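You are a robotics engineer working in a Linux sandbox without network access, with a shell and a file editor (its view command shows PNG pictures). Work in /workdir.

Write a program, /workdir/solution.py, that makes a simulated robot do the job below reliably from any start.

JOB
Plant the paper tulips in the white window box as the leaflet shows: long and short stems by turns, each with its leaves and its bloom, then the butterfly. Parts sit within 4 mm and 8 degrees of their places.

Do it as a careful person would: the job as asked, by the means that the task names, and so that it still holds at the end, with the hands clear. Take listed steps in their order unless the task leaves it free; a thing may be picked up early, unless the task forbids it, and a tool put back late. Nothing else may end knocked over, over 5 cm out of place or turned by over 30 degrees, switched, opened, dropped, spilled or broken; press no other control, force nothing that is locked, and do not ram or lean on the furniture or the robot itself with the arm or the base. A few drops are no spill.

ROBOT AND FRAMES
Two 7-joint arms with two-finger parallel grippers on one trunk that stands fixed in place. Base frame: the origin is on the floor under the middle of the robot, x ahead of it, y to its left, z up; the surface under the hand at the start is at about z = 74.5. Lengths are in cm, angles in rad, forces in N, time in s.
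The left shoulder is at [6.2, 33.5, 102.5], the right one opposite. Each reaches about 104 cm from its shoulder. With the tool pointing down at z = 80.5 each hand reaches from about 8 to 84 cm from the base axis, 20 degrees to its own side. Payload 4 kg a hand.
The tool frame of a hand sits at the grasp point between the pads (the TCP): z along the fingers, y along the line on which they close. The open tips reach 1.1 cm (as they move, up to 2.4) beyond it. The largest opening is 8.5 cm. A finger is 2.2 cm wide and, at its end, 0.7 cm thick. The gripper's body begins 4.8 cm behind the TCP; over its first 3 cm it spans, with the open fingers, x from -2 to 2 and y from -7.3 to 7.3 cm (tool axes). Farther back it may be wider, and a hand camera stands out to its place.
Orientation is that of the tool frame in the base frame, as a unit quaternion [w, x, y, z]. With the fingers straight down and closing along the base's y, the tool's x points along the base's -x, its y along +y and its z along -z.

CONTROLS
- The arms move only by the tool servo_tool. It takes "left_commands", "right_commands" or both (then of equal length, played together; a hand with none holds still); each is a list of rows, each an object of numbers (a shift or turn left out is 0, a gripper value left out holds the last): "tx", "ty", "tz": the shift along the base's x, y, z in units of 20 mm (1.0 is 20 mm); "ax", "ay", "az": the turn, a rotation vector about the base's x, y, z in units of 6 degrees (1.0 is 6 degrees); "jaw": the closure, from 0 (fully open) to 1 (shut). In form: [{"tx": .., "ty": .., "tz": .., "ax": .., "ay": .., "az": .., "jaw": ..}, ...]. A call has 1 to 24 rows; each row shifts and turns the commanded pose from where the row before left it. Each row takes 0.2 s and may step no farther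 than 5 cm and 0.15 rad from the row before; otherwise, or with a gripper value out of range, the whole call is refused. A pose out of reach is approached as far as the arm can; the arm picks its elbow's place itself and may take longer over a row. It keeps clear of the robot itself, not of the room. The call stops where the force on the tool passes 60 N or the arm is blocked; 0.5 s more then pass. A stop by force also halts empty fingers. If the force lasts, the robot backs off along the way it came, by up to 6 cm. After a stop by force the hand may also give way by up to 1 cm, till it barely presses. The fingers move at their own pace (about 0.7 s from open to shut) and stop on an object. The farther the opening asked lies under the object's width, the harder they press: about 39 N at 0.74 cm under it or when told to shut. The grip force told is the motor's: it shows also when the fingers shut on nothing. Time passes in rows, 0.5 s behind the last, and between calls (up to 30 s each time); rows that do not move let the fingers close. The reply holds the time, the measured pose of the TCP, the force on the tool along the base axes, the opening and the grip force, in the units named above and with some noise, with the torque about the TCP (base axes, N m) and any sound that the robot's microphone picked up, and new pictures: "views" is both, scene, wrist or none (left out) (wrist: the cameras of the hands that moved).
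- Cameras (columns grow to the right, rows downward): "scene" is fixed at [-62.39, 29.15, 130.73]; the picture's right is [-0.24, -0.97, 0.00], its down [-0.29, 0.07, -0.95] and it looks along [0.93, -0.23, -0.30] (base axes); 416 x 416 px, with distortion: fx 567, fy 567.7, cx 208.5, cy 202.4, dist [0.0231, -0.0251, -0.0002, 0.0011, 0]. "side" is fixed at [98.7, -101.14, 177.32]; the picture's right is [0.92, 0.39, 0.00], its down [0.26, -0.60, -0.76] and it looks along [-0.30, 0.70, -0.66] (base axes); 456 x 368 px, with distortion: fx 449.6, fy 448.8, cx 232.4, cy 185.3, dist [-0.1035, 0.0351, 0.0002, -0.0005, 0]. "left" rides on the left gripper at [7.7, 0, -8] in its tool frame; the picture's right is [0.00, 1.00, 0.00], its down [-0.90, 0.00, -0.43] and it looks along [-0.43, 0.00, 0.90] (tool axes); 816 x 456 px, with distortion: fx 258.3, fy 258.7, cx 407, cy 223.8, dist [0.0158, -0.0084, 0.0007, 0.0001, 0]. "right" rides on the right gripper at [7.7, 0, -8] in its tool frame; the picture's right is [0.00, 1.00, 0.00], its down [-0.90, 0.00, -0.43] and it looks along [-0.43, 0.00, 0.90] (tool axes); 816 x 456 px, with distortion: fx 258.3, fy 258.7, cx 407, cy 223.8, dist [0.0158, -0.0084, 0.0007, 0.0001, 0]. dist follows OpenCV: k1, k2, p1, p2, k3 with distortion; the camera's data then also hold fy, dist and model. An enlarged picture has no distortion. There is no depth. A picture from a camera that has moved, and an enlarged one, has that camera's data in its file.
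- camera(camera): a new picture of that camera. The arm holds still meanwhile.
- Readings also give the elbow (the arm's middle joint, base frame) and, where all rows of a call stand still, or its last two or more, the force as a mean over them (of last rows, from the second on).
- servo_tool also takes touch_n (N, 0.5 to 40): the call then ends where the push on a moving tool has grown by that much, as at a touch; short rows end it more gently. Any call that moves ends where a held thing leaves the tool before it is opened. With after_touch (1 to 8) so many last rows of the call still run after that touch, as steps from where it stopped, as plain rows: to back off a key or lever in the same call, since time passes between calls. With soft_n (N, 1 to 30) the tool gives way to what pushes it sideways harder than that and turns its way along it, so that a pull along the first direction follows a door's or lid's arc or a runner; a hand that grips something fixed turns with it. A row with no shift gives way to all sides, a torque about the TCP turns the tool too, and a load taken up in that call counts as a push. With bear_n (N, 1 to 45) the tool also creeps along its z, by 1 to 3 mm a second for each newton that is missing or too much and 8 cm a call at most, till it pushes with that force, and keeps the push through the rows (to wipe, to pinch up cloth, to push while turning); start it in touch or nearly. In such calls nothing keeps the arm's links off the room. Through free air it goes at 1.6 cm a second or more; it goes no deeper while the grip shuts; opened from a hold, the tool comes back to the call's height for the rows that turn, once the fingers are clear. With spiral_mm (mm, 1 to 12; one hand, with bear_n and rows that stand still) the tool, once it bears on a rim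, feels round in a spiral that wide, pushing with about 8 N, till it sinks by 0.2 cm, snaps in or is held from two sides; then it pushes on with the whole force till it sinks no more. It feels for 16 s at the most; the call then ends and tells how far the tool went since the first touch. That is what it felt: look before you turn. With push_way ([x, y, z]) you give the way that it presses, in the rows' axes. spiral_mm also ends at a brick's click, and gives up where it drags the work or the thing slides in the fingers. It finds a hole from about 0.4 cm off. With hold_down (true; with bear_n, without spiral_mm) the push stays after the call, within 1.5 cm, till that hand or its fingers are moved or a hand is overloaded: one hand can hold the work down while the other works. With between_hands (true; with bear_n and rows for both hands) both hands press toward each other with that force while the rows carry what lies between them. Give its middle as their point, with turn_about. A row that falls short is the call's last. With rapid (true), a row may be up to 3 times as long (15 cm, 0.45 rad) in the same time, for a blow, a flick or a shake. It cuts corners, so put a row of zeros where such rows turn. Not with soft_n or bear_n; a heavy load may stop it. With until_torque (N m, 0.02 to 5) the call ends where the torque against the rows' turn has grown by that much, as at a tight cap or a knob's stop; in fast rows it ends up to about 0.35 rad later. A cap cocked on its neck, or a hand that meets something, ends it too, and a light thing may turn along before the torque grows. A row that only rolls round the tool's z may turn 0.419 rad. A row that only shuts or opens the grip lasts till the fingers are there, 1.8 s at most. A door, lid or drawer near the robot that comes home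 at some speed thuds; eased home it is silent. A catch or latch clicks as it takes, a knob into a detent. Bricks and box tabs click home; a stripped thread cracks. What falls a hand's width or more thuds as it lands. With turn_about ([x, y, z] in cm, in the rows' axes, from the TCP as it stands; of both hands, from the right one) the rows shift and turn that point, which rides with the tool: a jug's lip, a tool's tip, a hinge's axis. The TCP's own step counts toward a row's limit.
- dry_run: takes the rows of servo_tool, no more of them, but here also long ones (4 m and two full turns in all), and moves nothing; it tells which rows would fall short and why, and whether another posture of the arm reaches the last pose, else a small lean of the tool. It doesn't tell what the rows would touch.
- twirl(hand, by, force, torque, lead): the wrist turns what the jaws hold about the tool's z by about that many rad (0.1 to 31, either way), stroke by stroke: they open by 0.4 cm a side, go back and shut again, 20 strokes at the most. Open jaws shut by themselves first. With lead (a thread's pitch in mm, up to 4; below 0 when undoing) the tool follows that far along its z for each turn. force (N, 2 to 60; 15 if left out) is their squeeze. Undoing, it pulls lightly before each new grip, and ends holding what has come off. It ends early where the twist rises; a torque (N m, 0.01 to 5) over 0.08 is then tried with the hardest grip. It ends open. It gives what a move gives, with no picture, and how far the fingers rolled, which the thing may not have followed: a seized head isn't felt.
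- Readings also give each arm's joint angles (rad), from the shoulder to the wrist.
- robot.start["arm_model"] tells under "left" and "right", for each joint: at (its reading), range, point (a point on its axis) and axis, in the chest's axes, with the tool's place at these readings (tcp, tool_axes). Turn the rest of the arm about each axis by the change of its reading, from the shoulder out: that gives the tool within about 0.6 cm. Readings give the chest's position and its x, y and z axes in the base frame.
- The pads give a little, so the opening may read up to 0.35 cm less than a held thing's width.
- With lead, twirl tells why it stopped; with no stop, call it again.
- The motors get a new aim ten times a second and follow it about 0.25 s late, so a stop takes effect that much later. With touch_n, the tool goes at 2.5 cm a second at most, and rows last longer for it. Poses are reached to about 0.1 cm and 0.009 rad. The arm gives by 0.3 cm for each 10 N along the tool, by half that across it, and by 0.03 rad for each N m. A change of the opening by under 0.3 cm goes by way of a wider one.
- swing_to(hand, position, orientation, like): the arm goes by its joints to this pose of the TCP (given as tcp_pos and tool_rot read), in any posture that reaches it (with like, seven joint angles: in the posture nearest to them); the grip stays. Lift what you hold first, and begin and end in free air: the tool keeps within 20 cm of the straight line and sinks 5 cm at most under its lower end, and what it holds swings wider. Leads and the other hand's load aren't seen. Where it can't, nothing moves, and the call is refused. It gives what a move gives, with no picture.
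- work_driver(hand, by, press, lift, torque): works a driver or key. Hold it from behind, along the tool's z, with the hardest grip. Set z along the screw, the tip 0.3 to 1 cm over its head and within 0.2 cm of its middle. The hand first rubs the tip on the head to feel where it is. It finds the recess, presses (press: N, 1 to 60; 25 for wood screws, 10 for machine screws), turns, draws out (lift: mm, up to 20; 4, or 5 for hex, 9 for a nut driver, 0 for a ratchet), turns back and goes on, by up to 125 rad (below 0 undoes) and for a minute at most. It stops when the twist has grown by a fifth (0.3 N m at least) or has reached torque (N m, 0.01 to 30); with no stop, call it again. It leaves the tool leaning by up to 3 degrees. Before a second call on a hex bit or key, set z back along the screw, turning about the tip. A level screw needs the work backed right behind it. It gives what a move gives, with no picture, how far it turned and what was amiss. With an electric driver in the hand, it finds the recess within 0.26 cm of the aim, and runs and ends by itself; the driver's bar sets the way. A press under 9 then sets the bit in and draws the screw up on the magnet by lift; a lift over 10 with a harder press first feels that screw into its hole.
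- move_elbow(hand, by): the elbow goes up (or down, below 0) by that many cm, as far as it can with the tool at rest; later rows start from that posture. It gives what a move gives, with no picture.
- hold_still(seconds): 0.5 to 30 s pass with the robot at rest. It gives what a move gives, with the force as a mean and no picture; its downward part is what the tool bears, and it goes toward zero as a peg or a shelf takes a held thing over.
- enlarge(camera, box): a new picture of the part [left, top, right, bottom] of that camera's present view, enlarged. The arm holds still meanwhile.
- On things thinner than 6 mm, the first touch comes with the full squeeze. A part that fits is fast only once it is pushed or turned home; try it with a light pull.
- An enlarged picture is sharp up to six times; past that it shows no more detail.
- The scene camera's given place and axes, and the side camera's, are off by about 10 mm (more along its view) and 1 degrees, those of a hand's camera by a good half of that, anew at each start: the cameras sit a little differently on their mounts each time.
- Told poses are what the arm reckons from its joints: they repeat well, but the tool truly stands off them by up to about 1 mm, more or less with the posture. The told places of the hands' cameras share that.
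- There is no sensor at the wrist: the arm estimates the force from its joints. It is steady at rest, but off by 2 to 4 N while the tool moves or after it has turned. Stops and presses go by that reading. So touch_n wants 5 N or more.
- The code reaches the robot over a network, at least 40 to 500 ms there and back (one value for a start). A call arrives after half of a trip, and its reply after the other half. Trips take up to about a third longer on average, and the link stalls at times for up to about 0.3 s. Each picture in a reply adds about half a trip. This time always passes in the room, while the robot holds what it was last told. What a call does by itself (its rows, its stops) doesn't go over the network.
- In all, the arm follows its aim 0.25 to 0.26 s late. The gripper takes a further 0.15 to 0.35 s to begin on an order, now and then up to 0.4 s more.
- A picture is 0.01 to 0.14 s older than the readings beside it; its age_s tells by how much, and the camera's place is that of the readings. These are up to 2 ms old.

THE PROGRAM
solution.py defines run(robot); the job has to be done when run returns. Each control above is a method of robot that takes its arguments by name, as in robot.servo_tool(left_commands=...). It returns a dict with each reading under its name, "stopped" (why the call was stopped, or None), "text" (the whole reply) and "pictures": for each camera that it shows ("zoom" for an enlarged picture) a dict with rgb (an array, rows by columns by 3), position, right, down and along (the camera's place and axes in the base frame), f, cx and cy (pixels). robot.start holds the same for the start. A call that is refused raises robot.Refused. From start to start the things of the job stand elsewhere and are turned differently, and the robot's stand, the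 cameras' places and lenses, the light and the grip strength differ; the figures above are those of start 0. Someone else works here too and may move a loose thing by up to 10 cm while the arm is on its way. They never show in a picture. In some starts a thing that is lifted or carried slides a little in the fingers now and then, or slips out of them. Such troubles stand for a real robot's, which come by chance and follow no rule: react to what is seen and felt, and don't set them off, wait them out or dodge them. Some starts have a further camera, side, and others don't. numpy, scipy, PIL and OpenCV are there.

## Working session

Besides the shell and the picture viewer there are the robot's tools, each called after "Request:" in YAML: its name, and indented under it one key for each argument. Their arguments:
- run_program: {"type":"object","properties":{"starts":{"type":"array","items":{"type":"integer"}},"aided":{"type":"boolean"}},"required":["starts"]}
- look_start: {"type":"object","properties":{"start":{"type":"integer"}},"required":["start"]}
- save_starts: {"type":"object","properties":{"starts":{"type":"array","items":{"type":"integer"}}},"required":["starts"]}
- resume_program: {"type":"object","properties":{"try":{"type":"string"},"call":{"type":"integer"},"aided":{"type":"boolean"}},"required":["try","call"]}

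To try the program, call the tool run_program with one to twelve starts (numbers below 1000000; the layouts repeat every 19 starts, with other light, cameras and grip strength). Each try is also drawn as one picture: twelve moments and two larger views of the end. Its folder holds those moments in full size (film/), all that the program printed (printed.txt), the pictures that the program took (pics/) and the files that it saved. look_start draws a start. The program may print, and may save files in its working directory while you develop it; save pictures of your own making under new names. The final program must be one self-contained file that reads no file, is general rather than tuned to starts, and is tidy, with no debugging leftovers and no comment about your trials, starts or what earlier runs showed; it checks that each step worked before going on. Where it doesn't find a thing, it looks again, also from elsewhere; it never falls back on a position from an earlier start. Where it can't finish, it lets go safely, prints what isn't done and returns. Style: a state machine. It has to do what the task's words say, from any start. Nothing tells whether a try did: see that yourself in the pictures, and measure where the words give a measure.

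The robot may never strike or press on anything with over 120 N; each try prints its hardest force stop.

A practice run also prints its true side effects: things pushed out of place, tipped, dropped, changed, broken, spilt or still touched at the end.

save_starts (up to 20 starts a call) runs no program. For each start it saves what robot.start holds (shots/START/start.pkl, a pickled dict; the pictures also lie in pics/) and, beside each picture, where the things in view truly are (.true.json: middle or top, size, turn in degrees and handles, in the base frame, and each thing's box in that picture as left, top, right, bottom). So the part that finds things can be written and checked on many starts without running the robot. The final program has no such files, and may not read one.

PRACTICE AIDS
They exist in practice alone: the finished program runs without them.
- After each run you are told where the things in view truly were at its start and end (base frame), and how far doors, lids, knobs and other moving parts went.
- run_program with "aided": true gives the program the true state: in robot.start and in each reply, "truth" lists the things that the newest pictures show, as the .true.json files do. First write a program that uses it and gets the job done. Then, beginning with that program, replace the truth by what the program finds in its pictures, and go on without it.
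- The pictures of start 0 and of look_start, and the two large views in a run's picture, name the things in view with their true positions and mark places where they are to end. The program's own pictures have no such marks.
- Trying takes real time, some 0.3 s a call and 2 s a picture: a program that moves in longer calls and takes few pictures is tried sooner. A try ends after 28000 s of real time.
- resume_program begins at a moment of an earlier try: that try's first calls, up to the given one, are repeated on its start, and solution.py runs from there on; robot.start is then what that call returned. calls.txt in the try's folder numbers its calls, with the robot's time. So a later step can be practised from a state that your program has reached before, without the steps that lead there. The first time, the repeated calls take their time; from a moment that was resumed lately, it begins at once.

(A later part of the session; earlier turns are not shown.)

```bash
cd /workdir && cat src/h_plan*
```

```text
# ---------------------------------------------------------------------------------------------
# Grips, and routes that bring a part to its goal

STAND_OFF = 5.5


@dataclass(eq=False)
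class Grip:
    """A way to hold a part: the tool's pose in the part's frame, the width between the pads, the opening
    to come with, and the motion, in the tool frame, by which the part lines up as the pads close."""
    hold: np.ndarray
    width: float
    opening: float
    cost: float = 0
    for_planting: bool = True
    lining_up: np.ndarray = field(default_factory=pose)


def can_straddle(grip, points):
    """Whether the open hand comes to a grip without meeting the part, given by points."""
    way_in = np.array([backed(grip.hold, distance) for distance in (0, 1.5, 3, 4.5)])
    return bool(cloud_gap(hand_shape(grip.opening), way_in, points).min() > 0.25)


def pinches(shape, contact, depth, width, cost, for_planting=True, lined_up=None, play=1.2):
    """The grips at a contact frame, with the finger tips depth beyond it, that the shape itself allows.
    If the pads come askew, lined_up is where the contact frame lies once they have closed."""
    grips = []
    for side in turns_about_z(2):
        offset = pose((depth - tip_reach(width)) * Z) @ side
        lining_up = inverse((contact if lined_up is None else lined_up) @ offset) @ contact @ offset
        grip = Grip(contact @ offset, width, round(width + play, 1), cost, for_planting, lining_up)
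        grips += [grip] * can_straddle(grip, shape.skin)
    return grips


def leaning(spot, tilt, heading=0):
    """A contact frame that closes along x. Its fingers point down, leaning toward y by tilt degrees."""
    return pose(spot) @ turn(Z, heading) @ turn(X, tilt) @ frame((0, 0, 0), X, -Z)


def rod_depth(tilt, inset):
    """The depth at which the pads' leading corner is inset beyond a rod's axis."""
    return (inset - PAD_WIDTH / 2 * abs(np.cos(np.radians(tilt)))) / np.sin(np.radians(tilt))


@lru_cache(maxsize=None)
def grips_for(shape):
    options = []
    if shape in STEMS:
        top = shape.corners[:, 2].max()
        options += [(leaning((0, 0, top - 1.5), tilt), 1.2, 1.0, tilt / 60) for tilt in (0, 15, 30, 45, 60, 90)]
        options += [(leaning((0, 0, top - below), tilt), rod_depth(tilt, 0.38), 1.0, 2.5 + abs(tilt - 90) / 30)
                    for below in (2.5, 5) for tilt in (45, 65, 90)]
    elif shape is BUTTERFLY:
        options += [(leaning((0, 0, height), tilt, heading), rod_depth(tilt, inset), 0.8, cost + abs(tilt - 80) / 80)
                    for height, inset, cost in ((5.4, 1.3, 0), (5.0, 0.7, 0.5), (5.6, 0.38, 1.2), (3.0, 0.7, 2), (5.2, 0.22, 3))
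                    for tilt in (35, 50, 70, 90, 115) for heading in range(0, 360, 15)]
    elif shape is BLOOM:
        options += [(leaning((0, 0, 2.2), tilt), 0.7, 3.55, abs(tilt - 45) / 70) for tilt in range(0, 181, 15)]
    else:
        options += leaf_pinches()
    return [grip for option in options for grip in pinches(shape, *option)]


def leaf_pinches():
    """A leaf pair is held by the two edges of a blade, by a blade's faces, or by its sleeve."""
    waist, blade = (0, -1.67, 4.43), frame((0, 2.3, 5.1), (0, 0.93, -0.365), (0, -0.365, -0.93))
    for tilt, heading in product((0, 15, 30, 42, 55, 68, 80, 90), (0, -13, 13, -26, 26)):
        yield leaning(waist, tilt, heading), 0.9, 2.55, abs(tilt - 50) / 60 + abs(heading) / 8, True, leaning(waist, tilt)
    for swing in range(-90, 91, 15):
        yield blade @ turn(Y, swing), 1.0, 0.7, 1.5
    for swing, roll in product((-30, -15, 0, 15, 30), (22, 40)):
        near_tip = blade @ pose(-0.3 * Z)
        yield near_tip @ turn(Y, swing) @ turn(X, roll), 0.9, 0.7, 2 + roll / 15, False, near_tip @ turn(Y, swing), 1.5 + roll / 40
    for sign in (-1, 1):
        for swing in (45, 60, 75, 90):
            yield blade @ turn(Y, sign * swing), rod_depth(swing, 0.85), 0.7, 2
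        for (swing, inset), outward in product(((105, 0.7), (120, 0.7), (134, 0.7), (140, 0.58), (144, 0.42)), (-0.3, 0.2, 0.8)):
            corner = blade @ pose((sign * inset, 0, -outward)) @ turn(Y, sign * swing)
            yield corner @ pose(sign * PAD_WIDTH / 2 * X), 0, 0.7, swing / 25 + outward - 2 * inset, False
    for tilt in range(90, 181, 15):
        yield leaning((0, 0, 1.3), tilt), 0.6, 2.05, 1, False


def makeshift_grips(part):
    """Grips from above, of any kind, whose pads close on opposite points of the part as it lies."""
    leans = [np.eye(4)] + [spin @ turn(Y, tilt) @ inverse(spin) for tilt in (12, 25, 40, 55, 70) for spin in turns_about_z(12)]
    turns = inverse(pose(axes=part.place[:3, :3])) @ np.array([lean @ spin @ turn(X, 180) for lean in leans for spin in turns_about_z(12)])
    skin, grips = part.shape.skin, []
    for target, depth in product(Shape.thin_out(np.vstack([part.shape.core, part.shape.points]), 2.2), (0.25, 0.9)):
        target = skin[length(skin - target) < length(skin - target).min() + 1.3].mean(0)
        tips = moved(turns, target + depth * turns[:, :3, 2])
        x, y, z = np.moveaxis(carry(inverse(tips), skin), -1, 0)
        under = (np.abs(x) < PAD_WIDTH / 2) & (z < 0) & (z > -PAD_LENGTH)
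        rows, low, high = np.arange(len(tips)), np.where(under, y, 9).argmin(1), np.where(under, y, -9).argmax(1)
        width, middle = y[rows, high] - y[rows, low], (y[rows, high] + y[rows, low]) / 2
        skew = np.hypot(x[rows, high] - x[rows, low], z[rows, high] - z[rows, low]) / (width + 0.5)
        inner = np.where(under & (z < -0.25), y, np.nan)
        taper = width - (np.fmax.reduce(inner, 1) - np.fmin.reduce(inner, 1))
        for i in np.flatnonzero((width > 0.4) & (width < 6.5) & (skew < 0.8) & (taper < 0.15)):
            opening = np.ceil(width[i] / 0.7 + 1) * 0.7
            hold = tips[i] @ pose((0, middle[i], -tip_reach(width[i])))
            grips.append(Grip(hold, width[i], round(opening, 1), 3 + width[i] + 3 * skew[i] + length(target - part.shape.middle) / 3, False))
    return [grip for grip in grips if can_straddle(grip, part.shape.points)]


@dataclass(eq=False)
class Station:
    """A place for a part, the shift that takes the part from there clear of all else, the cost of using it,
    and the motion by which the part settles when it is let go there."""
    place: np.ndarray
    lift: np.ndarray
    cost: float = 0
    settling: np.ndarray = field(default_factory=pose)

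    @classmethod
    def at(cls, place, shape, obstacles, aside=np.zeros(3), **details):
        lifts = aside + np.arange(1.5, 19, 0.5)[:, None] * Z
        gaps = obstacles.gap(carry(place, shape.points) + lifts[:, None]).min(1)
        return cls(place, lifts[(gaps >= min(1.1, gaps.max() - 0.1)).argmax()], **details)

    @classmethod
    def of(cls, part, scene, obstacles):
        """The station that a part is at. From under the leaflet it has to be drawn out sideways."""
        (left, _, _), (right, _, _) = LEAFLET[0]
        x, behind, _ = carry(inverse(scene.kit @ LEAFLET_LEAN), part.points).T
        under = x[(behind > 0.3) & (x > left - 0.7) & (x < right + 0.7)]
        aside = min(left - 0.9 - under.max(), right + 0.9 - under.min(), key=abs) if len(under) else 0
        return cls.at(part.place, part.shape, obstacles, aside * scene.kit[:3, 0])

    def way_out(self, tool):
        """The tool poses that take the part away from here."""
        sideways = [0.7 * Z, self.lift * (1, 1, 0) + 0.7 * Z] if self.lift[:2].any() else []
        return [moved(tool, shift) for shift in (*sideways, self.lift + 0.5 * Z)]


def tool_costs(arms, tools, lifts, opening, obstacles):
    """What it costs each arm to come to each tool pose along the fingers, and to lift from it."""
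    gap, cost = np.full(len(tools), 2.0), np.zeros((len(arms), len(tools)))
    stops = [tools, backed(tools, STAND_OFF), moved(tools, lifts), backed(tools, STAND_OFF / 2)]
    stops += [moved(tools, lifts * (1, 1, share)) for share in (0.25, 0.5, 0.75)]
    if lifts[:, :2].any():
        stops += [moved(tools, lifts * (share, share, 0) + 0.7 * Z) for share in np.linspace(0.1, 1, 10)]
    for number, stop in enumerate(stops):
        for some in np.array_split(np.flatnonzero(np.isfinite(cost).any(0)), len(tools) // 3000 + 1):
            gap[some] = np.minimum(gap[some], obstacles.hand_gap(stop[some], opening))
            cost[:, gap < 0.25] = np.inf
            some = some[gap[some] >= 0.25]
            for row, arm in zip(cost, arms if number < 3 and len(some) else ()):
                strain, elbows = best_postures(arm.side, stop[some])
                row[some] += np.where(obstacles.arm_gap(stop[some], elbows) > 1.5, strain / 4, np.inf)
    return cost + np.maximum(1.4 - gap, 0) ** 2 * 1.5


def access(arms, symmetries, stations, grips, obstacles):
    """Tool poses by station, grip and symmetry, and each arm's cost for them."""
    holds = symmetries @ np.array([grip.hold for grip in grips])[:, None]
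    tools = np.array([station.place for station in stations])[:, None, None] @ holds
    lifts = np.broadcast_to(np.array([station.lift for station in stations])[:, None, None], (*tools.shape[:3], 3))
    openings = np.array([[grip.opening] for grip in grips])
    cost = np.full((len(arms), *tools.shape[:3]), np.inf)
    for opening in np.unique(openings):
        some = (openings == opening) & (tools[..., 2, 2] < 0.2)
        keys = np.round(np.c_[tools[some].reshape(-1, 16), lifts[some]] + 1e-4, 2)
        _, first, again = np.unique(keys, axis=0, return_index=True, return_inverse=True)
        cost[:, some] = tool_costs(arms, tools[some][first], lifts[some][first], opening, obstacles)[:, again.ravel()]
    return tools, cost


def brink(spots):
    """How near to the table's edge spots of the kit's frame are: 1 at the edge, 0 from 13 cm inward."""
    low, high = np.array(TABLE)[:, :2]
    return np.maximum(1 - np.minimum(spots[..., :2] - low, high - spots[..., :2]).min(-1) / 13, 0)


def free_spots(scene, obstacles, count):
    """Roomy spots on the mat, in front of the box and beside it."""
    spots = np.array([(x, y, 0) for x in np.arange(-9, 47) for y in np.arange(-17.5, 4)])
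    room = obstacles.tree.query(carry(scene.kit, spots + 2.5 * Z))[0]
    room = np.minimum(room, Boxes([block(*WINDOW_BOX)]).gap(spots + Z) - 1)
    merit = np.minimum(room, 6.5) - length(carry(scene.kit, spots) - (55, -15, 75)) / 15 - 4 * brink(spots)
    chosen = []
    for index in np.argsort(-merit):
        if room[index] > 2.8 and len(chosen) < count and all(length(spots[index] - spot) > 9 for spot in chosen):
            chosen.append(spots[index])
    return chosen


def rack_places(shape, last_hole):
    """Places for a rod in the rack, or in the box's last hole: where it is let go, where it settles, and the cost.
    The butterfly leans in the rack's wide holes."""
    waist, lean = pose(RACK_LEVEL / 2 * Z), turn(X, -8 if shape is BUTTERFLY else 0)
    for spin in turns_about_z(24 if shape is BUTTERFLY else 1):
        for place in (pose(hole - RACK_LEVEL * Z) @ spin for hole in RACK_HOLES[[0, 2, 4]]):
            yield place, place @ waist @ lean @ inverse(waist), 5.5
        if last_hole:
            place = pose(HOLES[-1] - HOLE_DEPTH * Z) @ spin
            yield place, place, 4.5


def mat_places(scene, shape, obstacles, rest):
    """The like on the mat, for a part that rests this way up. One that is to lie is let go a little
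    above the mat, which leaves the hand room."""
    resting = moved(rest, -carry(rest, shape.middle) * (1, 1, 0) - carry(rest, shape.corners)[:, 2].min() * Z)
    upright = rest[2, 2] > 0.999
    for spot, spin in product(free_spots(scene, obstacles, 3 if shape in RODS else 5), turns_about_z(12 if upright else 8)):
        place = pose(spot) @ spin @ resting
        yield (place, place, 4) if upright else (moved(place, 0.9 * Z), place, 7)


def clear_stations(scene, shape, obstacles, places):
    """Stations at those of the places where the part has room."""
    stations = []
    for place, rest, cost in places:
        points = carry(scene.kit @ rest, shape.points)
        above = points[points[:, 2] > scene.kit[2, 3] + (SOIL_LEVEL + 1 if place[2, 2] > 0.99 and shape in RODS else 0.8)]
        if min(obstacles.gap(above).min(initial=9), obstacles.tree.query(points)[0].min()) > 0.7:
            settling, cost = scene.kit @ rest @ inverse(scene.kit @ place), cost + 3 * brink(carry(rest, shape.middle))
            stations.append(Station.at(scene.kit @ place, shape, obstacles, cost=cost, settling=settling))
    return stations


def way_stations(scene, shape, obstacles, last_hole):
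    """Places where a part can be put down, upright or lying, to be gripped anew."""
    upright = rack_places(shape, last_hole) if shape in RODS else mat_places(scene, shape, obstacles, shape.rests[0])
    return clear_stations(scene, shape, obstacles, chain(upright, mat_places(scene, shape, obstacles, shape.rests[1])))


@dataclass(eq=False)
class Pick:
    cost: float
    arm: Arm
    tool: np.ndarray
    grip: Grip

    def resembles(self, arms, tools):
        """Which of these arms at these tool poses would make much the same pick."""
        alike = (angle_between(tools, self.tool) < 20) & (length(tools[..., :3, 3] - self.tool[:3, 3]) < 2)
        return np.array([alike & (arm is self.arm) for arm in arms])


class Route:
    """The ways to bring a part to a goal: at once, or with stops to grip it anew. With no goal, out of the way."""

    UNKNOWN = 30

    def __init__(self, scene, arms, part, goal=None, grips=None):
        self.scene, self.arms, self.part, self.shape, self.symmetries = scene, arms, part, part.shape, part.shape.symmetries
        self.obstacles, self.grips = scene.obstacles(but=[part]), grips or grips_for(part.shape)
        self.origin = Station.of(part, scene, self.obstacles)
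        self.goal = None if goal is None else Station.at(goal, self.shape, self.obstacles)
        self.grip_costs = np.array([[grip.cost + arm.reluctance for grip in self.grips] for arm in arms])

    def access(self, stations, grips=None, arms=None):
        return access(arms or self.arms, self.symmetries, stations, grips or self.grips, self.obstacles)

    @cached_property
    def plantings(self):
        """The tool poses that plant the part, by grip and symmetry, and each arm's cost for them."""
        tools, cost = self.access([self.goal])
        return tools[0], np.where(np.c_[[grip.for_planting for grip in self.grips]], cost[:, 0], np.inf)

    @property
    def direct(self):
        """The cost of planting at once, by arm and grip."""
        return np.full(self.grip_costs.shape, np.inf) if self.goal is None else self.plantings[1].min(-1)

    @cached_property
    def detours(self):
        """The way stations, the cost of going on from each, and the cost by arm and grip of going by them."""
        stations = way_stations(self.scene, self.shape, self.obstacles, self.shape is BUTTERFLY and bool(self.goal))
        if not stations:
            return [], np.empty(0), self.direct
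        settled = [Station(station.settling @ station.place, station.lift) for station in stations]
        arrive, depart, onward = self.access(stations)[1].min(-1), self.access(settled)[1].min(-1), self.direct
        for _ in range(2):
            leave = (depart + (self.grip_costs + (onward if self.goal else 0))[:, None]).min((0, 2))
            leave = np.minimum(leave, self.UNKNOWN) + [station.cost for station in stations]
            onward = np.minimum(self.direct, (arrive + leave[:, None]).min(1))
        return stations, leave, onward

    def onward_costs(self, tools, roundabout):
        """The cost of the rest of the way from picks at these tool poses, by arm, grip and symmetry."""
        onward = np.full((len(self.arms), *tools.shape[:2]), np.inf)
        if self.goal:
            turning = angle_between(tools[:, :, None], self.plantings[0][:, None]) / 300
            onward = (self.plantings[1][:, :, None] + turning).min(-1)
        return np.minimum(onward, self.detours[2][..., None] + 0.6) if roundabout else onward

    def picks(self, roundabout, failed):
        """Different ways to pick the part up, best first. Those like the failed ones cost more."""
        tools, cost = (values.squeeze(axis) for values, axis in zip(self.access([self.origin]), (0, 1)))
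        total = cost + self.grip_costs[..., None] + self.onward_costs(tools, roundabout and np.isfinite(cost).any())
        for pick in failed:
            total += 5 * pick.resembles(self.arms, tools)
        picks = []
        while len(picks) < 8 and np.isfinite(total).any():
            a, g, s = np.unravel_index(total.argmin(), total.shape)
            picks.append(Pick(total[a, g, s], self.arms[a], tools[g, s], self.grips[g]))
            total[picks[-1].resembles(self.arms, tools)] = np.inf
        return picks

    def drops(self, arm, grip, tool):
        """Lists of stations to put the part at, each with a tool pose, best first: the goal, then the way stations."""
        def options(stations, onward, count):
            tools, cost = self.access(stations, [grip], [arm])
            total = cost[0, :, 0] + np.c_[onward] + angle_between(tools[:, 0], tool) / 200
            best = np.unravel_index(np.argsort(total, axis=None)[:min(np.isfinite(total).sum(), count)], total.shape)
            return [(stations[i], tools[i, 0, s]) for i, s in zip(*best)]

        if self.goal and grip.for_planting:
            yield options([self.goal], [0], 6)
        if self.detours[0]:
            yield options(*self.detours[:2], 8)

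    def sequels(self, pick):
        """Series of tool poses that take the part from a pick all the way to a station."""
        for station, tool in next(filter(None, self.drops(pick.arm, pick.grip, pick.tool)), [])[:3]:
            yield [*self.origin.way_out(pick.tool), moved(tool, station.lift + 2 * Z), tool]


class Twist(Route):
    """The ways to set a part straight while it stays on its stem or in its hole."""

    def __init__(self, scene, arms, part, goal):
        super().__init__(scene, arms, part, goal, [grip for grip in grips_for(part.shape) if grip.for_planting])
        self.origin = Station(part.place, np.zeros(3))

    def places(self):
        return straight_path([self.part.place, self.shape.most_like(self.goal.place, self.part.place)], 0.5, 0.15)

    def onward_costs(self, tools, roundabout):
        places = self.places()[1:]
        cost = self.access([Station(place, np.zeros(3)) for place in places])[1]
        return (np.maximum.accumulate(cost, 1) + angle_between(places, places[-1])[:, None, None] / 4).min(1)

    def course(self, pick, tool):
        """The tool poses that take the part from where it is toward the goal, as far as they are clear."""
        tools = self.places() @ inverse(self.part.place) @ tool
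        cost = tool_costs([pick.arm], tools[1:], np.zeros((len(tools) - 1, 3)), pick.grip.opening, self.obstacles)[0]
        return list(tools[:1 + np.argmin([*np.isfinite(cost), False])])

    def sequels(self, pick):
        yield self.course(pick, pick.tool)


class Rescue(Route):
    """The ways to take a part that no proper grip can reach, and to lay it down in the open as it lay."""

    def __init__(self, scene, arms, part):
        super().__init__(scene, arms, part, grips=makeshift_grips(part))
        self.symmetries, self.rest = np.eye(4)[None], pose(axes=(inverse(scene.kit) @ part.place)[:3, :3])

    @cached_property
    def detours(self):
        stations = clear_stations(self.scene, self.shape, self.obstacles, mat_places(self.scene, self.shape, self.obstacles, self.rest))
        return stations, np.array([station.cost for station in stations]), np.zeros(self.grip_costs.shape)


def part_above(scene, part, place):
    """A part that is in the way of lifting this one from a place, or of lowering it there; or None."""
    points, guided = carry(place, part.shape.points), scene.mouth(part, place) is not None
    for other in scene.located(but=[part]):
        if scene.mouth(other, other.place) is None or guided and other.shape not in RODS:
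            apart = other.points[:, None] - points
            rises = apart[length(apart[..., :2]) < 0.4][:, 2]
            if (rises > 0).any() and (guided or np.median(rises) > 0 and rises.min() < 2.5):
                return other
    return None


# ---------------------------------------------------------------------------------------------
# The leaflet's steps


@dataclass(eq=False)
class Task:
    """A part of this name at this place in the kit's frame, on the stem that another task plants."""
    name: str
    shape: Shape
    hole: int
    place: np.ndarray
    stem: "Task" = None

    def errors(self, part, scene):
        """How far a part is from this task's place, in cm and in degrees."""
        goal = scene.kit @ self.place
        place = self.shape.most_like(part.place, goal)
        angle = np.degrees(np.arccos(min(place[2, 2], 1))) if self.shape in STEMS else angle_between(place, goal)
        return length(carry(place, self.shape.middle) - carry(goal, self.shape.middle)), angle

    def doer(self, scene):
        """The part that sits in this task's place, or None."""
        for part in scene.located():
            if part.name == self.name and np.less(self.errors(part, scene), (0.36, 6.5)).all():
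                return part
        return None


def leaflet():
    """The tasks in their order: long stems, short stems, leaves, blooms, and the butterfly."""
    feet = [pose(hole - HOLE_DEPTH * Z) for hole in HOLES]
    stems = {hole: Task("long stem", LONG_STEM, hole, feet[hole]) for hole in (0, 2, 4)}
    stems.update({hole: Task("short stem", SHORT_STEM, hole, feet[hole]) for hole in (1, 3)})
    leaves = [Task("leaf pair", LEAF, hole, pose(HOLES[hole]), stems[hole]) for hole in range(5)]
    blooms = [Task(f"{BLOOM_ORDER[hole]} bloom", BLOOM, hole,
                   moved(feet[hole], 2 * stems[hole].shape.core - SOCKET_DEPTH * Z), stems[hole]) for hole in (1, 3, 0, 2, 4)]
    return [*stems.values(), *leaves, *blooms, Task("butterfly", BUTTERFLY, 5, feet[5] @ turn(Z, 180))]


TASKS = leaflet()
```

```bash
cd /workdir && cat src/j_job*; cat build.sh
```

```text
# ---------------------------------------------------------------------------------------------
# The job

STATE_LIMIT, TRIES_A_TASK, HUNTS_IN_A_ROW = 700, 18, 3
PARKING = {"right": (24, -52, 114), "left": (24, 52, 114)}
OVERVIEWS = [((40, -14, 114), 15, 25), ((58, -16, 114), 15, 30), ((44, -6, 114), 0, 0),
             ((44, -20, 114), -20, 30), ((44, 0, 114), 45, 30), ((34, -8, 112), 10, 10)]
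PROBES = [[np.zeros(3), *(carry(spin, radius * X) for spin in turns_about_z(count))]
          for radius, count in ((0, 0), (0.25, 6), (0.45, 8))]


class Once:
    """Lets something be done once to each part at each place."""

    def __init__(self):
        self.done = []

    def take(self, part):
        """Whether it is due; from now on it is not."""
        due = not any(other is part and part.shape.distance(place, part.place) < 1 for other, place in self.done)
        if due:
            self.done.append((part, part.place))
        return due

    def forget(self, part):
        self.done = [(other, place) for other, place in self.done if other is not part]


class Job:
    """The state machine. Each state is a method that returns the next one."""

    def __init__(self, robot):
        self.scene = Scene()
        self.arms = [Arm(robot, "right"), Arm(robot, "left")]
        self.tries = Counter()
        self.views, self.hunts, self.surveys = [], 0, 0
        self.reviewed, self.cleared, self.foreseen = Once(), Once(), Once()
        self.route = self.picks = self.pick = None
        self.failed = []
        self.hold = self.station = self.spot = self.mouth = None
        self.misses = self.mishaps = 0

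    def run(self):
        state = self.clear_hands
        for count in range(STATE_LIMIT + 20):
            if count >= STATE_LIMIT and self.hold is None:
                state = self.finish
            try:
                state = state()
            except (Setback, ValueError, LookupError) as setback:
                print(f"{state.__name__}: {setback}")
                state = self.recover
            if state is None:
                return

    @property
    def part(self):
        return self.route.part

    # Finding things

    def clear_hands(self):
        for arm in self.arms:
            arm.glide([moved(arm.tool, (PARKING[arm.side][2] - arm.tool[2, 3]) * Z)], opening=2.0)
        left = self.arms[1]
        left.parked = left.glide([pose(PARKING["left"], left.tool[:3, :3])])
        return self.find_box

    def find_box(self):
        self.scene.kit = None
        self.surveys += 1
        for overview in OVERVIEWS[self.surveys - 1:]:
            try:
                self.arm.travel(hand_pose(*overview), self.scene.obstacles())
            except NoWay:
                continue
            self.views = [self.arm.photograph()]
            self.scene.kit = find_kit(self.views[0])
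            if self.scene.kit is not None:
                return self.survey
        print("the window box is not in sight")
        return self.finish

    def survey(self):
        scene = self.scene
        self.views = tour(self.arm, scene, table_points(scene), 6, self.views)
        self.views += tour(self.arm, scene, carry(scene.kit, HOLES), 6)
        scene.kit = calibrate(self.arm, self.views, scene.kit, HOLES, kit_is_known=False)
        reconsider(scene, self.views)
        return self.choose

    def inspect(self):
        """Looks afresh at the doubted parts and round them."""
        around = [carry(spin, 7 * X) for spin in turns_about_z(6)]
        doubted = [part for part in self.scene.located() if part.doubted]
        points = np.vstack([np.vstack([Shape.thin_out(part.points, 1.8), part.middle + around]) for part in doubted])
        self.views = tour(self.arm, self.scene, points, 3 + len(doubted) // 5)
        reconsider(self.scene, self.views, doubted)
        if any(part.place is None for part in doubted):
            self.hunts = 0
        return self.choose

    def hunt(self):
        """Looks for the missing parts all over the table."""
        self.hunts += 1
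        self.views = tour(self.arm, self.scene, table_points(self.scene), 4, self.views[-10:])
        reconsider(self.scene, self.views)
        return self.choose

    # Deciding

    def choose(self):
        scene = self.scene
        if any(part.doubted for part in scene.located()):
            return self.inspect
        if scene.missing() and self.hunts < HUNTS_IN_A_ROW:
            return self.hunt
        for task in TASKS:
            if not task.doer(scene) and (not task.stem or task.stem.doer(scene)) and self.tries[task] < TRIES_A_TASK:
                self.tries[task] += 1
                return self.plan(task)
        return self.inspect if self.review(self.planted()) else self.finish

    def planted(self):
        return [part for part in (task.doer(self.scene) for task in TASKS) if part]

    def plan(self, task):
        scene, goal, planted = self.scene, self.scene.kit @ task.place, self.planted()
        spare = [part for part in scene.located(but=planted) if part.name == task.name]
        askew = [part for part in spare if length((part.place - goal)[:2, 3]) < 1.5]
        if self.review(askew):
            return self.inspect
        seated = [part for part in askew if scene.mouth(part, part.place) is not None and abs((part.place - goal)[2, 3]) < 1.5]
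        self.route, self.picks = self.best_of([Twist(scene, self.arms, part, goal) for part in seated], roundabout=False)
        if self.picks:
            return self.take_arm
        routes = [Route(scene, self.arms, part, goal) for part in askew or spare]
        self.route, self.picks = self.best_of(routes, roundabout=False)
        if not self.picks or self.picks[0].cost > 6:
            self.route, self.picks = self.best_of(routes, roundabout=True)
        if not self.picks and self.review(askew or spare):
            return self.inspect
        wanted = (self.route or routes[0]).part if routes else None
        in_the_way = wanted and self.in_the_way(wanted, goal, planted)
        for route in self.last_resorts(in_the_way, [] if self.picks else askew or spare):
            picks = route.picks(True, self.failed)
            if picks:
                self.route, self.picks = route, picks
                break
        if not self.picks:
            self.tries[task] = TRIES_A_TASK
            raise Setback(f"no way to fetch a {task.name}")
        return self.take_arm

    def last_resorts(self, in_the_way, out_of_reach):
        """Routes that move a part which is in the way, or that rescue one which no proper grip reaches."""
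        if in_the_way:
            yield Route(self.scene, self.arms, in_the_way)
        for part in out_of_reach + [in_the_way] * bool(in_the_way):
            yield Rescue(self.scene, self.arms, part)

    def review(self, parts):
        """Doubts those of the parts that have not had a second look where they are; True if there are any."""
        for part in parts:
            part.doubted = self.reviewed.take(part)
        return any(part.doubted for part in parts)

    def best_of(self, routes, roundabout):
        best = None, []
        for route in routes:
            picks = route.picks(roundabout, self.failed)
            if picks and (not best[1] or picks[0].cost < best[1][0].cost):
                best = route, picks
            if roundabout and picks and picks[0].cost < 15:
                break
        return best

    def in_the_way(self, part, goal, planted):
        """A part that has to be moved before this one is planted, or None."""
        scene = self.scene
        above = part_above(scene, part, part.place) or part_above(scene, part, goal)
        if above:
            return above
        loose = [other for other in scene.located(but=[part, *planted]) if other.shape not in STEMS]
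        if not self.picks:
            near = sorted(loose, key=lambda other: length(other.middle - part.middle))
            return next((other for other in near if length(other.middle - part.middle) < 10 and self.cleared.take(other)), None)
        return next((other for other in loose if self.foreseen.take(other) and self.will_be_walled_in(other)), None)

    def will_be_walled_in(self, part):
        """Whether the parts that are planted before this one will leave the hand no good grip on it."""
        scene = self.scene
        last = max(number for number, task in enumerate(TASKS) if task.name == part.name)
        planted = [carry(scene.kit @ task.place, task.shape.points) for task in TASKS[:last]]
        costs = []
        for more in (planted, ()):
            obstacles = scene.obstacles(but=scene.parts, more=more)
            station = Station.of(part, scene, obstacles)
            grips = grips_for(part.shape)
            cost = access(self.arms, part.shape.symmetries, [station], grips, obstacles)[1][:, 0].min(-1)
            costs.append((cost + [[grip.cost + arm.reluctance for grip in grips] for arm in self.arms]).min())
        return costs[0] > costs[1] + 4

    # Fetching a part

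    def take_arm(self):
        """Parks the other arm, and calibrates this one's camera when it is first used."""
        wanted = self.picks[0].arm
        if wanted is not self.arm:
            self.park(self.arm)
            self.arm = wanted
        if not wanted.calibrated:
            holes, views = free_holes(self.scene), []
            for count in (5, 3, 3):
                views = tour(wanted, self.scene, carry(self.scene.kit, holes), count, views)
                try:
                    calibrate(wanted, views, self.scene.kit, holes, kit_is_known=True)
                    align_camera(wanted, views, self.scene)
                    return self.approach
                except Setback as setback:
                    print(f"{wanted.side} camera: {setback}")
            self.park(wanted)
            self.arms.remove(wanted)
            return self.choose
        return self.approach

    def park(self, arm):
        if not arm.parked:
            for heading in (0, 90, -90, 180):
                try:
                    arm.travel(hand_pose(PARKING[arm.side], heading, 0), self.scene.obstacles())
                except NoWay:
                    continue
                arm.parked = True
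                return
            raise NoWay(f"no way to park the {arm.side} arm")

    def approach(self):
        """Brings the open fingers before the part, by choice in a posture that can carry it all the way."""
        arm, route = self.arm, self.route
        picks = [pick for pick in self.picks if pick.arm is arm and pick.cost < self.picks[0].cost + 4]
        whole = ((pick, sequel) for pick in picks if pick.cost < picks[0].cost + 1 for sequel in route.sequels(pick))
        for self.pick, sequel in chain(whole, [(pick, None) for pick in picks]):
            tool = self.pick.tool
            try:
                arm.travel(backed(tool, STAND_OFF), self.scene.obstacles(), self.pick.grip.opening,
                           then=[tool, *(sequel or route.origin.way_out(tool))])
                return self.verify
            except NoWay:
                self.failed += [] if sequel else [self.pick]
        raise NoWay(f"no way to the {self.part.name}")

    def verify(self):
        """Checks that the part and its neighbours are still in their places, and trims the pick."""
        part, scene, planned = self.part, self.scene, self.part.place
        view = look(self.arm, scene)
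        if part.sights and not part.doubted:
            part.place = part.shape.most_like(refit(part, planned, part.sights, scene), planned)
            tally = Sight(view, part, part.place, scene).tally(part.place, 0.1 + part.leeway)
            if tally.shown > 0.2 and not tally.confirms:
                part.doubt(view)
        if any(other.doubted for other in scene.located()) or part.shape.distance(planned, part.place) > 0.7:
            self.foreseen.forget(part)
            self.cleared.forget(part)
            return self.choose
        if part.shape not in STEMS or part.place[2, 2] > 0.95:
            self.pick.tool = part.place @ inverse(planned) @ self.pick.tool
        return self.grasp

    def grasp(self):
        arm, part, tool, grip = self.arm, self.part, self.pick.tool, self.pick.grip
        self.failed.append(self.pick)
        arm.glide([backed(tool, STAND_OFF - 1)], pace=1.0)
        arm.settle(backed(tool, STAND_OFF - 1), np.zeros(3), 0.12)
        part.doubted = True
        if not arm.glide([tool], pace=0.5, touch_n=10):
            raise Setback(f"the fingers met something before the {part.name}")
        arm.settle(tool, np.zeros(3), 0.12)
        arm.set_fingers(0 if isinstance(self.route, Rescue) else grip.width - 0.7)
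        if not self.grips_something() or arm.width > grip.width + 0.3:
            raise Setback(f"the fingers did not close on the {part.name}")
        part.place = arm.tool @ grip.lining_up @ inverse(arm.tool) @ part.place
        if part.shape not in RODS and part.place[2, 2] > 0.99:
            part.place = fit_gripped(arm.photograph(part.points), part, self.scene)
        self.hold, self.misses, self.mishaps = inverse(arm.tool) @ part.place, 0, 0
        part.doubted, part.sights, part.alarms = False, [], []
        self.reviewed.forget(part)
        return self.twist if isinstance(self.route, Twist) else self.lift

    def twist(self):
        """Sets the part straight where it sits."""
        arm, course = self.arm, self.route.course(self.pick, self.arm.tool)
        if arm.glide(course, pace=0.7, touch_n=10):
            arm.settle(course[-1], self.hold[:3, 3], 0.1)
        self.station = self.route.origin
        return self.release

    def lift(self):
        if not self.arm.glide(self.route.origin.way_out(self.arm.tool), pace=0.5, touch_n=25):
            raise Setback(f"the {self.part.name} did not come up freely")
        self.see_hold(close=False)
        return self.bring

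    def grips_something(self):
        return self.arm.width > self.arm.opening + 0.12

    def see_hold(self, close):
        """Measures how the part sits in the fingers. Returns the view."""
        arm, part = self.arm, self.part
        arm.play([{"tx": 0.0}])
        part.place = arm.tool @ self.hold
        if not self.grips_something():
            raise Setback(f"the {part.name} has slipped out")
        for enlarged in ([True, False] if close else [False]):
            view = arm.photograph([*part.points, *self.points_to_aim_by()]) if enlarged else look(arm, self.scene, part)
            place = fit_held(view, part, self.scene)
            if place is not None:
                if close or part.shape.distance(place, part.place) > 1.2:
                    part.place, self.hold = place, inverse(arm.tool) @ place
                return view
        raise Setback(f"the {part.name} does not show in the fingers")

    def points_to_aim_by(self):
        mouth = self.scene.mouth(self.part, self.spot)
        return [] if mouth is None else mouth + 0.8 * SIGNS * (1, 1, 0)

    # Putting it in its place

    def bring(self):
        """Carries the part to above its goal, else to a way station, else back to where it was."""
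        arm, part, origin = self.arm, self.part, self.route.origin
        grip = replace(self.pick.grip, hold=inverse(self.hold), for_planting=self.pick.grip.for_planting and self.misses < len(PROBES))
        load = carry(self.hold, part.shape.points)
        lists = chain(self.route.drops(arm, grip, arm.tool) if self.mishaps < 2 else [], [[(origin, origin.place @ grip.hold)]])
        for low, (station, tool) in (option for drops in lists for option in product((True, False), drops)):
            self.station, self.spot = station, tool @ self.hold
            try:
                arm.travel(self.hover(), self.route.obstacles, load=load, then=[tool, backed(tool, STAND_OFF)], low=low)
            except NoWay:
                continue
            if station is self.route.goal and self.pick in self.failed:
                self.failed.remove(self.pick)
            self.misses = 0
            return self.put_down if self.mishaps > 2 or isinstance(self.route, Rescue) else self.aim
        return self.put_down

    def hover(self):
        """The tool pose that holds the part above its spot; a rod so high that its hole shows."""
        in_hole = self.part.shape in RODS and self.scene.mouth(self.part, self.spot) is not None
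        return moved(self.spot, self.station.lift + (2.0 if in_hole else 0.3) * Z) @ inverse(self.hold)

    def aim(self):
        """Looks closely at the part above its spot, and sets it straight."""
        arm, part, scene = self.arm, self.part, self.scene
        for _ in range(3):
            expected = self.hold
            view = self.see_hold(close=True)
            if part.shape.distance(self.hold, expected) < 1.0:
                break
            tool = self.spot @ inverse(self.hold)
            if self.route.obstacles.hand_gap(np.array([tool, self.hover()]), self.pick.grip.opening).min() < 0.15:
                return self.bring
            arm.travel(self.hover(), self.route.obstacles, load=carry(self.hold, part.shape.points))
        self.mouth = scene.mouth(part, self.spot)
        if self.mouth is not None and part.shape in RODS:
            pixel = hole_pixel(view, self.mouth, 0.35)
            if pixel is not None:
                self.mouth = view.on_level(pixel[None], self.mouth[2])[0]
        return self.set_down if self.mouth is None else self.insert

    def insert(self):
        """Feels the part into its hole or onto its stem, and pushes it home."""
        arm, part = self.arm, self.part
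        home, foot = self.spot @ inverse(self.hold), self.hold[:3, 3]
        entry = moved(home, self.mouth - self.spot[:3, 3])
        for probe in PROBES[self.misses]:
            above = moved(entry, probe + 0.8 * Z)
            arm.glide([above], pace=0.5, touch_n=10)
            arm.settle(above, foot)
            if arm.sink(entry[2, 3] - 1.3, 0.15, 6):
                break
            arm.glide([moved(arm.tool, (above[2, 3] - arm.tool[2, 3]) * Z)], pace=0.5)
        else:
            return self.try_again
        return self.push_home

    def push_home(self):
        """Takes the part down to its place. One that jams is held more lightly, so that it can right itself."""
        arm, part, home = self.arm, self.part, self.spot @ inverse(self.hold)
        entered = arm.tool[2, 3]
        if part.shape not in RODS:
            arm.glide([moved(home, 0.6 * Z)], pace=0.5, touch_n=10)
        for touch in (6, 12, 12):
            arm.sink(home[2, 3] + 0.5, 0.3, touch)
            arm.sink(home[2, 3] - (0.05 if part.shape is LEAF else 0.8), 0.15, touch)
            if arm.tool[2, 3] < home[2, 3] + 0.3:
                return self.release
            if part.shape is LEAF and touch > 6 and arm.opening < arm.width - 0.4:
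                arm.set_fingers(arm.width - 0.1)
        threaded = part.shape is LEAF or part.shape in RODS and arm.tool[2, 3] < entered - 0.6
        return self.release if threaded else self.try_again

    def try_again(self):
        arm = self.arm
        print(f"the {self.part.name} did not go home")
        self.misses += 1
        if not arm.glide([moved(arm.tool, (self.hover()[2, 3] - arm.tool[2, 3]) * Z)], pace=0.5, touch_n=25):
            raise Setback(f"the {self.part.name} did not come up freely")
        return self.aim if self.misses < len(PROBES) else self.bring

    def set_down(self):
        tool = self.spot @ inverse(self.hold)
        self.arm.glide([moved(tool, 0.7 * Z)], pace=0.5, touch_n=8)
        self.arm.sink(tool[2, 3] - 0.1, 0.15, 6)
        return self.release

    def put_down(self):
        """Lowers the part where the hand is, until it touches."""
        self.arm.sink(self.scene.kit[2, 3] - 3, 0.4, 6)
        self.station = Station(self.arm.tool @ self.hold, np.zeros(3))
        return self.release

    def release(self):
        """Lets go, draws back, and checks where the part is."""
        arm, part, scene = self.arm, self.part, self.scene
        part.place, self.hold = self.station.settling @ arm.tool @ self.hold, None
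        arm.set_fingers(self.pick.grip.opening)
        part.doubted = True
        if not arm.glide([backed(arm.tool, STAND_OFF)], pace=0.5, touch_n=12):
            raise Setback(f"the fingers did not come away from the {part.name}")
        part.doubted, part.sights, part.place = False, [], scene.threaded(part, part.place)
        look(arm, scene)
        if not part.sights or part.place[2, 2] < 0.97:
            part.doubted = True
            return self.choose
        seen = refit(part, part.place, part.sights, scene)
        if self.station is not self.route.goal or part.shape.distance(seen, part.place) > 0.5:
            part.place = seen
        return self.choose

    # Setbacks, and the end

    def recover(self):
        arm = self.arm
        if not self.arms[0].calibrated:
            return self.find_box
        if self.hold is not None:
            arm.play([{"tx": 0.0}] * 3)
            self.part.place = arm.tool @ self.hold
            self.mishaps += 1
            if self.grips_something():
                return self.bring if self.mishaps < 4 else self.put_down
            self.hold, self.part.doubted = None, True
        if self.pick is not None and arm.width < self.pick.grip.opening - 0.4:
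            arm.set_fingers(self.pick.grip.opening)
        if self.scene.obstacles().hand_gap(arm.tool[None], arm.width)[0] < 1.5:
            arm.withdraw(-STAND_OFF * arm.tool[:3, 2], self.scene.obstacles(but=self.scene.parts))
        return self.choose

    def finish(self):
        if self.scene.kit is not None:
            try:
                self.park(self.arm)
            except Setback as setback:
                print(setback)
        undone = [f"{task.name} at hole {task.hole + 1}" for task in TASKS if self.scene.kit is None or not task.doer(self.scene)]
        print("Not done: " + ", ".join(undone) if undone else "The window box is planted.")


def run(robot):
    Job(robot).run()
#!/bin/bash
cd /workdir; cat src/[a-z]_*.py > solution.py
[ "$1" = final ] || cat dev_tail.py >> solution.py
python -c "import ast;ast.parse(open('solution.py').read())"; python -m pyflakes solution.py 2>/dev/null | head; wc -l solution.py
```

```bash
cd /workdir && cat t62.py; cat t61.py; cat dev_tail.py; cat brief.sh; ls runs | tail -30
```

```text
import re,glob,numpy as np
rows=[]
for d in sorted(glob.glob('runs/01[4-9]_*')):
    L=open(d+'/log.txt').read().split('\n');name=None
    for l in L:
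        m=re.search(r'choose (\w+ \w+) \[',l)
        if m: name=m.group(1);w=re.search(r' w ([\d.]+)',l).group(1);held=None;left=None
        m=re.search(r'held \d+ .*err \[(.*?)\] tilt (\S+)/(\S+) yaw (\S+)/(\S+)',l)
        if m: held=(np.array(m.group(1).split(),float),float(m.group(5)),float(m.group(3)))
        m=re.search(r'bring aim goal tilt (\d+) az (\S+)',l)
        if m: ta=(int(m.group(1)),int(m.group(2)))
        m=re.search(r'push_home release left \[(.*?)\] f \[(.*?)\]',l)
        if m: left=(np.array(m.group(1).split(),float),np.array(m.group(2).split(),float))
        m=re.search(r'release \d \[array.*yaw (\S+)/(\S+)',l)
        if m and name=='leaf pair' and held and left:
            f=lambda a:(a+90)%180-90
            rows.append((left[0][2]-held[0][2],left[0][2],left[1][2],f(float(m.group(2))-held[1]),f(float(m.group(2))-float(m.group(1))),held[2],float(w),*ta,d[5:]))
R=np.array([r[:9] for r in rows])
for lo,hi in ((-1,-.1),(-.1,-.03),(-.03,.03),(.03,.1),(.1,.2),(.2,9)):
    k=(R[:,0]>=lo)&(R[:,0]<hi);print(lo,hi,k.sum(),'turn at release rms %.1f max %.0f  final rms %.1f max %.0f'%(np.sqrt((R[k,3]**2).mean()),np.abs(R[k,3]).max(initial=0),np.sqrt((R[k,4]**2).mean()),np.abs(R[k,4]).max(initial=0)))
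for r in rows:
    if abs(r[3])>=2.5 or abs(r[4])>=2.5: print(np.round(r[:9],2),r[9])
for lo,hi in ((-9,0),(0,1.5),(1.5,3),(3,20)):
    k=(R[:,2]>=lo)&(R[:,2]<hi);print('f',lo,hi,k.sum(),'turn at release rms %.1f'%(np.sqrt((R[k,3]**2).mean())))
exec(open('off.py').read())
import re
src=open('src_017/g_fit.py').read();old={};exec(src[src.index('def fit_held'):src.index('# ----',src.index('def fit_held'))].replace('def fit_held','def fit_old'))
for d in sys.argv[1:]:
    E=events(d);ns=[int(m) for m in re.findall(r'held (\d+)',open(d+'/log.txt').read())];k=0
    for n in ns:
        if n not in E or not E[n][8]: continue
        S,v,p,tr=state(d,n,E)
        if p.shape in STEMS: continue
        A,B=fit_old(v,p,S),fit_held(v,p,S);k+=1
        if (A is None)!=(B is None) or A is not None and p.shape.distance(A,B)>.15:
            def e(P):
                if P is None: return 'None'
                p.place=P
                try: t,T=tpose(tr,p)
                except Exception: return '?'
                return 'err %.2f tilt %.0f/%d'%(length((P-T)[:3,3]),np.degrees(np.arccos(min(P[2,2],1))),t['tilt'])
            print(d[5:],n,p.name,'old',e(A),'| new',e(B),flush=True)
    print(d,k,flush=True)


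import pickle, time, traceback
np.set_printoptions(precision=2,suppress=True,linewidth=200)
LIMIT=2600;DROPS=0
LOG=open('log.txt','w');EV=[]
def log(*a):
    print(*a,file=LOG,flush=True)
_print=print
def print(*a,file=None,flush=False):
    if file is not None: return _print(*a,file=file,flush=True)
    log('PRINT',*a)
    if str(a[0]).startswith(('Not done','The window','Trace')): _print(*a)
class Proxy:
    def __init__(s,r): s.r=r;s.start=r.start;s.Refused=r.Refused;s.n=0;s.t=0;s.truth=None
    def __getattr__(s,name):
        def f(**k):
            s.n+=1
            if s.t>LIMIT: raise RuntimeError('dev time limit')
            j0=JOB.arm.joints
            try:
                R=getattr(s.r,name)(**k)
                if name=='swing_to': EV.append(('swing',s.n,k['hand'],j0,k['like'],True,JOB.hold,JOB.arm.width))
            except s.r.Refused as e: name=='swing_to' and EV.append(('swing',s.n,k['hand'],j0,k['like'],False,JOB.hold,JOB.arm.width));log('   refused',s.n,name,str(e)[:150]);raise
            s.t=R.get('time',s.t)
            if R.get('truth') is not None and name=='enlarge': s.truth=R['truth']
            side='left' if 'left_commands' in k or k.get('hand')=='left' else 'right'
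            if R.get('stopped'): log('   stop',s.n,str(R['stopped']).split(': ',1)[-1][:40],np.array(R[side+'_tcp_pos']),np.array(R[side+'_wrist_force']))
            if 'heard' in R.get('text',''): log('   sound',s.n,[l for l in R['text'].split('\n') if 'heard' in l])
            if name!='enlarge': EV.append(('move',s.n,side,R[side+'_tcp_pos'],R[side+'_wrist_force'],R[side+'_grip_width'],R[side+'_joint angles'],R[side+'_tool_rot']))
            return R
        return f
def terr(part,P=None):
    P=part.place if P is None else P
    T=RB.truth
    if isinstance(T,dict): T=T.get('things')
    if not T or P is None: return ''
    key={'long':'long','shor':'short','leaf':'leaf','butt':'butterfly'}.get(part.name[:4],part.colour)
    T=[t for t in T if key in t['name']]
    if not T: return 'notruth'
    c=carry(P,(part.shape.corners.min(0)+part.shape.corners.max(0))/2)
    t=min(T,key=lambda t:length(np.array(t['centre'])-c))
    return 'err %s tilt %.1f/%s yaw %.0f/%s'%(c-t['centre'],np.degrees(np.arccos(np.clip(P[2,2],-1,1))),t.get('tilt'),np.degrees(np.arctan2(P[1,0],P[0,0])),t.get('yaw'))
def kp(J,p): return carry(inverse(J.scene.kit),p).round(1)
def desc(J,T):
    z=J.scene.kit[:3,:3].T@T[:3,2];return 'tilt %d az %d'%(np.degrees(np.arccos(-z[2])),np.degrees(np.arctan2(z[1],z[0])))
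_photo=Arm.photograph
def photo(self,points=None):
    v=_photo(self,points);v.n=RB.n
    EV.append(('view',RB.n,dict(opening=v.opening,focal=v.focal,centre=v.centre,told=v.told,size=v.size),self.side,JOB.scene.kit,[p.place for p in JOB.scene.parts],self.camera_error,JOB.route and JOB.scene.parts.index(JOB.part),RB.truth))
    return v
Arm.photograph=photo
_tr=Arm.travel;NW=[]
def travel(self,goal,obstacles,opening=None,load=None,then=(),low=False):
    st=(RB.n,self.side,self.tool,self.joints,self.width,goal,obstacles.solids.blocks,obstacles.points,opening,load,then)
    try: _tr(self,goal,obstacles,opening,load,then,low)
    except NoWay:
        if low or len(then)>3 or load is None and len(then)>2: raise
        log('   noway',len(NW),RB.n);NW.append(st)
        if len(NW)<40: pickle.dump(NW,open('noway.pkl','wb'))
        raise
Arm.travel=travel
_fh=fit_held
def fit_held(view,part,scene):
    P=_fh(view,part,scene)
    if P is None: log('   held',view.n,'None');return P
    t=Sight(view,part,P,scene).tally(P);d=inverse(view.tool)
    log('   held',view.n,'%d/%d %.2f'%(t.agreeing,t.failing,t.shown),'foot',(d@P-d@part.place)[:3,3],'rot',np.degrees(rotation_between(d@part.place,d@P)).round(1),terr(part,P))
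    return P
ST={'state':'','pending':None,'n':0,'plan':None}
_play=Arm.play
def let_go(self):
    o=self.opening;_play(self,[self.jaw(self.width+2.5),{'tx':0.},{'tx':0.},{'tx':0.}]);_play(self,[self.jaw(o),{'tx':0.},{'tx':0.}])
    ST['pending']=None;log('   FORCED DROP',JOB.part.name,kp(JOB,self.tool[:3,3]));self.stopped='forced drop';return False
def play(self,rows,**o):
    if ST['pending'] is not None and JOB.hold is not None:
        if ST['state']=='aim': return let_go(self)
        if ST['state']=='bring':
            if ST['pending']<len(rows):
                _play(self,rows[:ST['pending']]);return let_go(self)
            ST['pending']-=len(rows)
    return _play(self,rows,**o)
Arm.play=play
def wrap(name):
    f=getattr(Job,name)
    def g(J,*a):
        t0=time.process_time();n0=RB.n;ST['state']=name
        if name=='lift' and DROPS and J.route.goal:
            if ST['plan'] is None: ST['rng']=np.random.default_rng(int(1e4*abs(J.scene.kit[0,3]))%9973);ST['plan']=set(ST['rng'].choice(18,DROPS,replace=False))
            ST['pending']=int(ST['rng'].integers(1,22)) if ST['n'] in ST['plan'] else None;ST['n']+=1
        try: nx=f(J,*a)
        except Setback as e: log(n0,'%.0fs'%RB.t,name,'SETBACK',e);raise
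        except (ValueError,LookupError): log('BUG',traceback.format_exc());raise
        x='';S=J.scene
        if name in('survey','inspect','hunt'): x='missing %s'%[p.name for p in S.missing()]
        if name=='survey': x+=' kit %s %.2f cam %s %s'%(S.kit[:3,3],np.degrees(np.arctan2(S.kit[1,0],S.kit[0,0])),J.arm.camera_error[:3,3],np.degrees(rotation_between(np.eye(4),J.arm.camera_error)))
        if name=='choose':
            if nx==J.take_arm: k=J.picks[0];x='%s %s cost %.1f %s w %s %s%s'%(J.part.name,kp(J,J.part.middle),k.cost,k.arm.side,k.grip.width,desc(J,k.tool),' TWIST' if isinstance(J.route,Twist) else '' if J.route.goal else ' RESCUE' if isinstance(J.route,Rescue) else ' CLEAR')+' up %.2f'%J.part.place[2,2]
            else: x='-> %s %s'%(nx.__name__,[(p.name,kp(J,p.middle)) for p in S.located() if p.doubted])
        if name=='verify': x=nx.__name__+' '+terr(J.part)
        if name=='grasp': x='width %.2f'%J.arm.width
        if name=='bring': x=nx.__name__+(' goal ' if J.station is J.route.goal else ' stage %s up %.2f '%(kp(J,J.spot[:3,3]),J.spot[2,2]))+desc(J,J.spot@inverse(J.hold))
        if name=='aim' and J.mouth is not None: x='mouth %s'%(J.mouth-J.spot[:3,3])
        if name in('push_home',) or name=='insert' and nx!=J.push_home: x='%s left %s f %s'%(nx.__name__,(J.arm.tool@J.hold-J.spot)[:3,3],J.arm.force)
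        if name=='release': x='%s %s %s'%(len(J.part.sights),[np.array(t.errors(J.part,S)) for t in TASKS if t.name==J.part.name and t.errors(J.part,S)[0]<3],terr(J.part))
        c=time.process_time()-t0
        if x or c>3: log(n0,'%.0fs'%RB.t,name,x,'cpu %.0f'%c if c>3 else '')
        if name in('release','finish','survey'): pickle.dump(EV,open('ev.pkl','wb'))
        return nx
    g.__name__=name;setattr(Job,name,g)
for _n in 'find_box survey inspect hunt choose take_arm approach verify grasp twist lift bring aim insert push_home try_again set_down put_down release recover finish'.split(): wrap(_n)
def run(robot):
    global RB,JOB
    RB=Proxy(robot);JOB=Job(RB)
    if 'DEV_SETUP' in globals(): DEV_SETUP(JOB)
    try: JOB.run()
    except Exception: log(traceback.format_exc());_print(traceback.format_exc()[-400:])
    pickle.dump(EV,open('ev.pkl','wb'))
#!/bin/bash
# only the unusual lines of a run's log
for d in "$@"; do echo "== $d"; grep -v "^   held\|^   stop.*changed by as much\| aim \| grasp width\| push_home release\|verify grasp\|bring aim goal\|cost [01]\.\| release 1 \[array(\[0\.[01]\| lift \| take_arm\| approach" $d/log.txt | cut -c1-${W:-170}; done
016_start1
016_start2
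016_start3
016_start5
016_start6
016_start7
017_start1
017_start17
017_start18
017_start2
017_start3
017_start6
018_start14
018_start19
018_start24
018_start26
018_start30
018_start35
019_start20
019_start21
019_start22
019_start23
019_start25
019_start27
019_start28
019_start29
019_start31
019_start32
019_start34
019_start36
```

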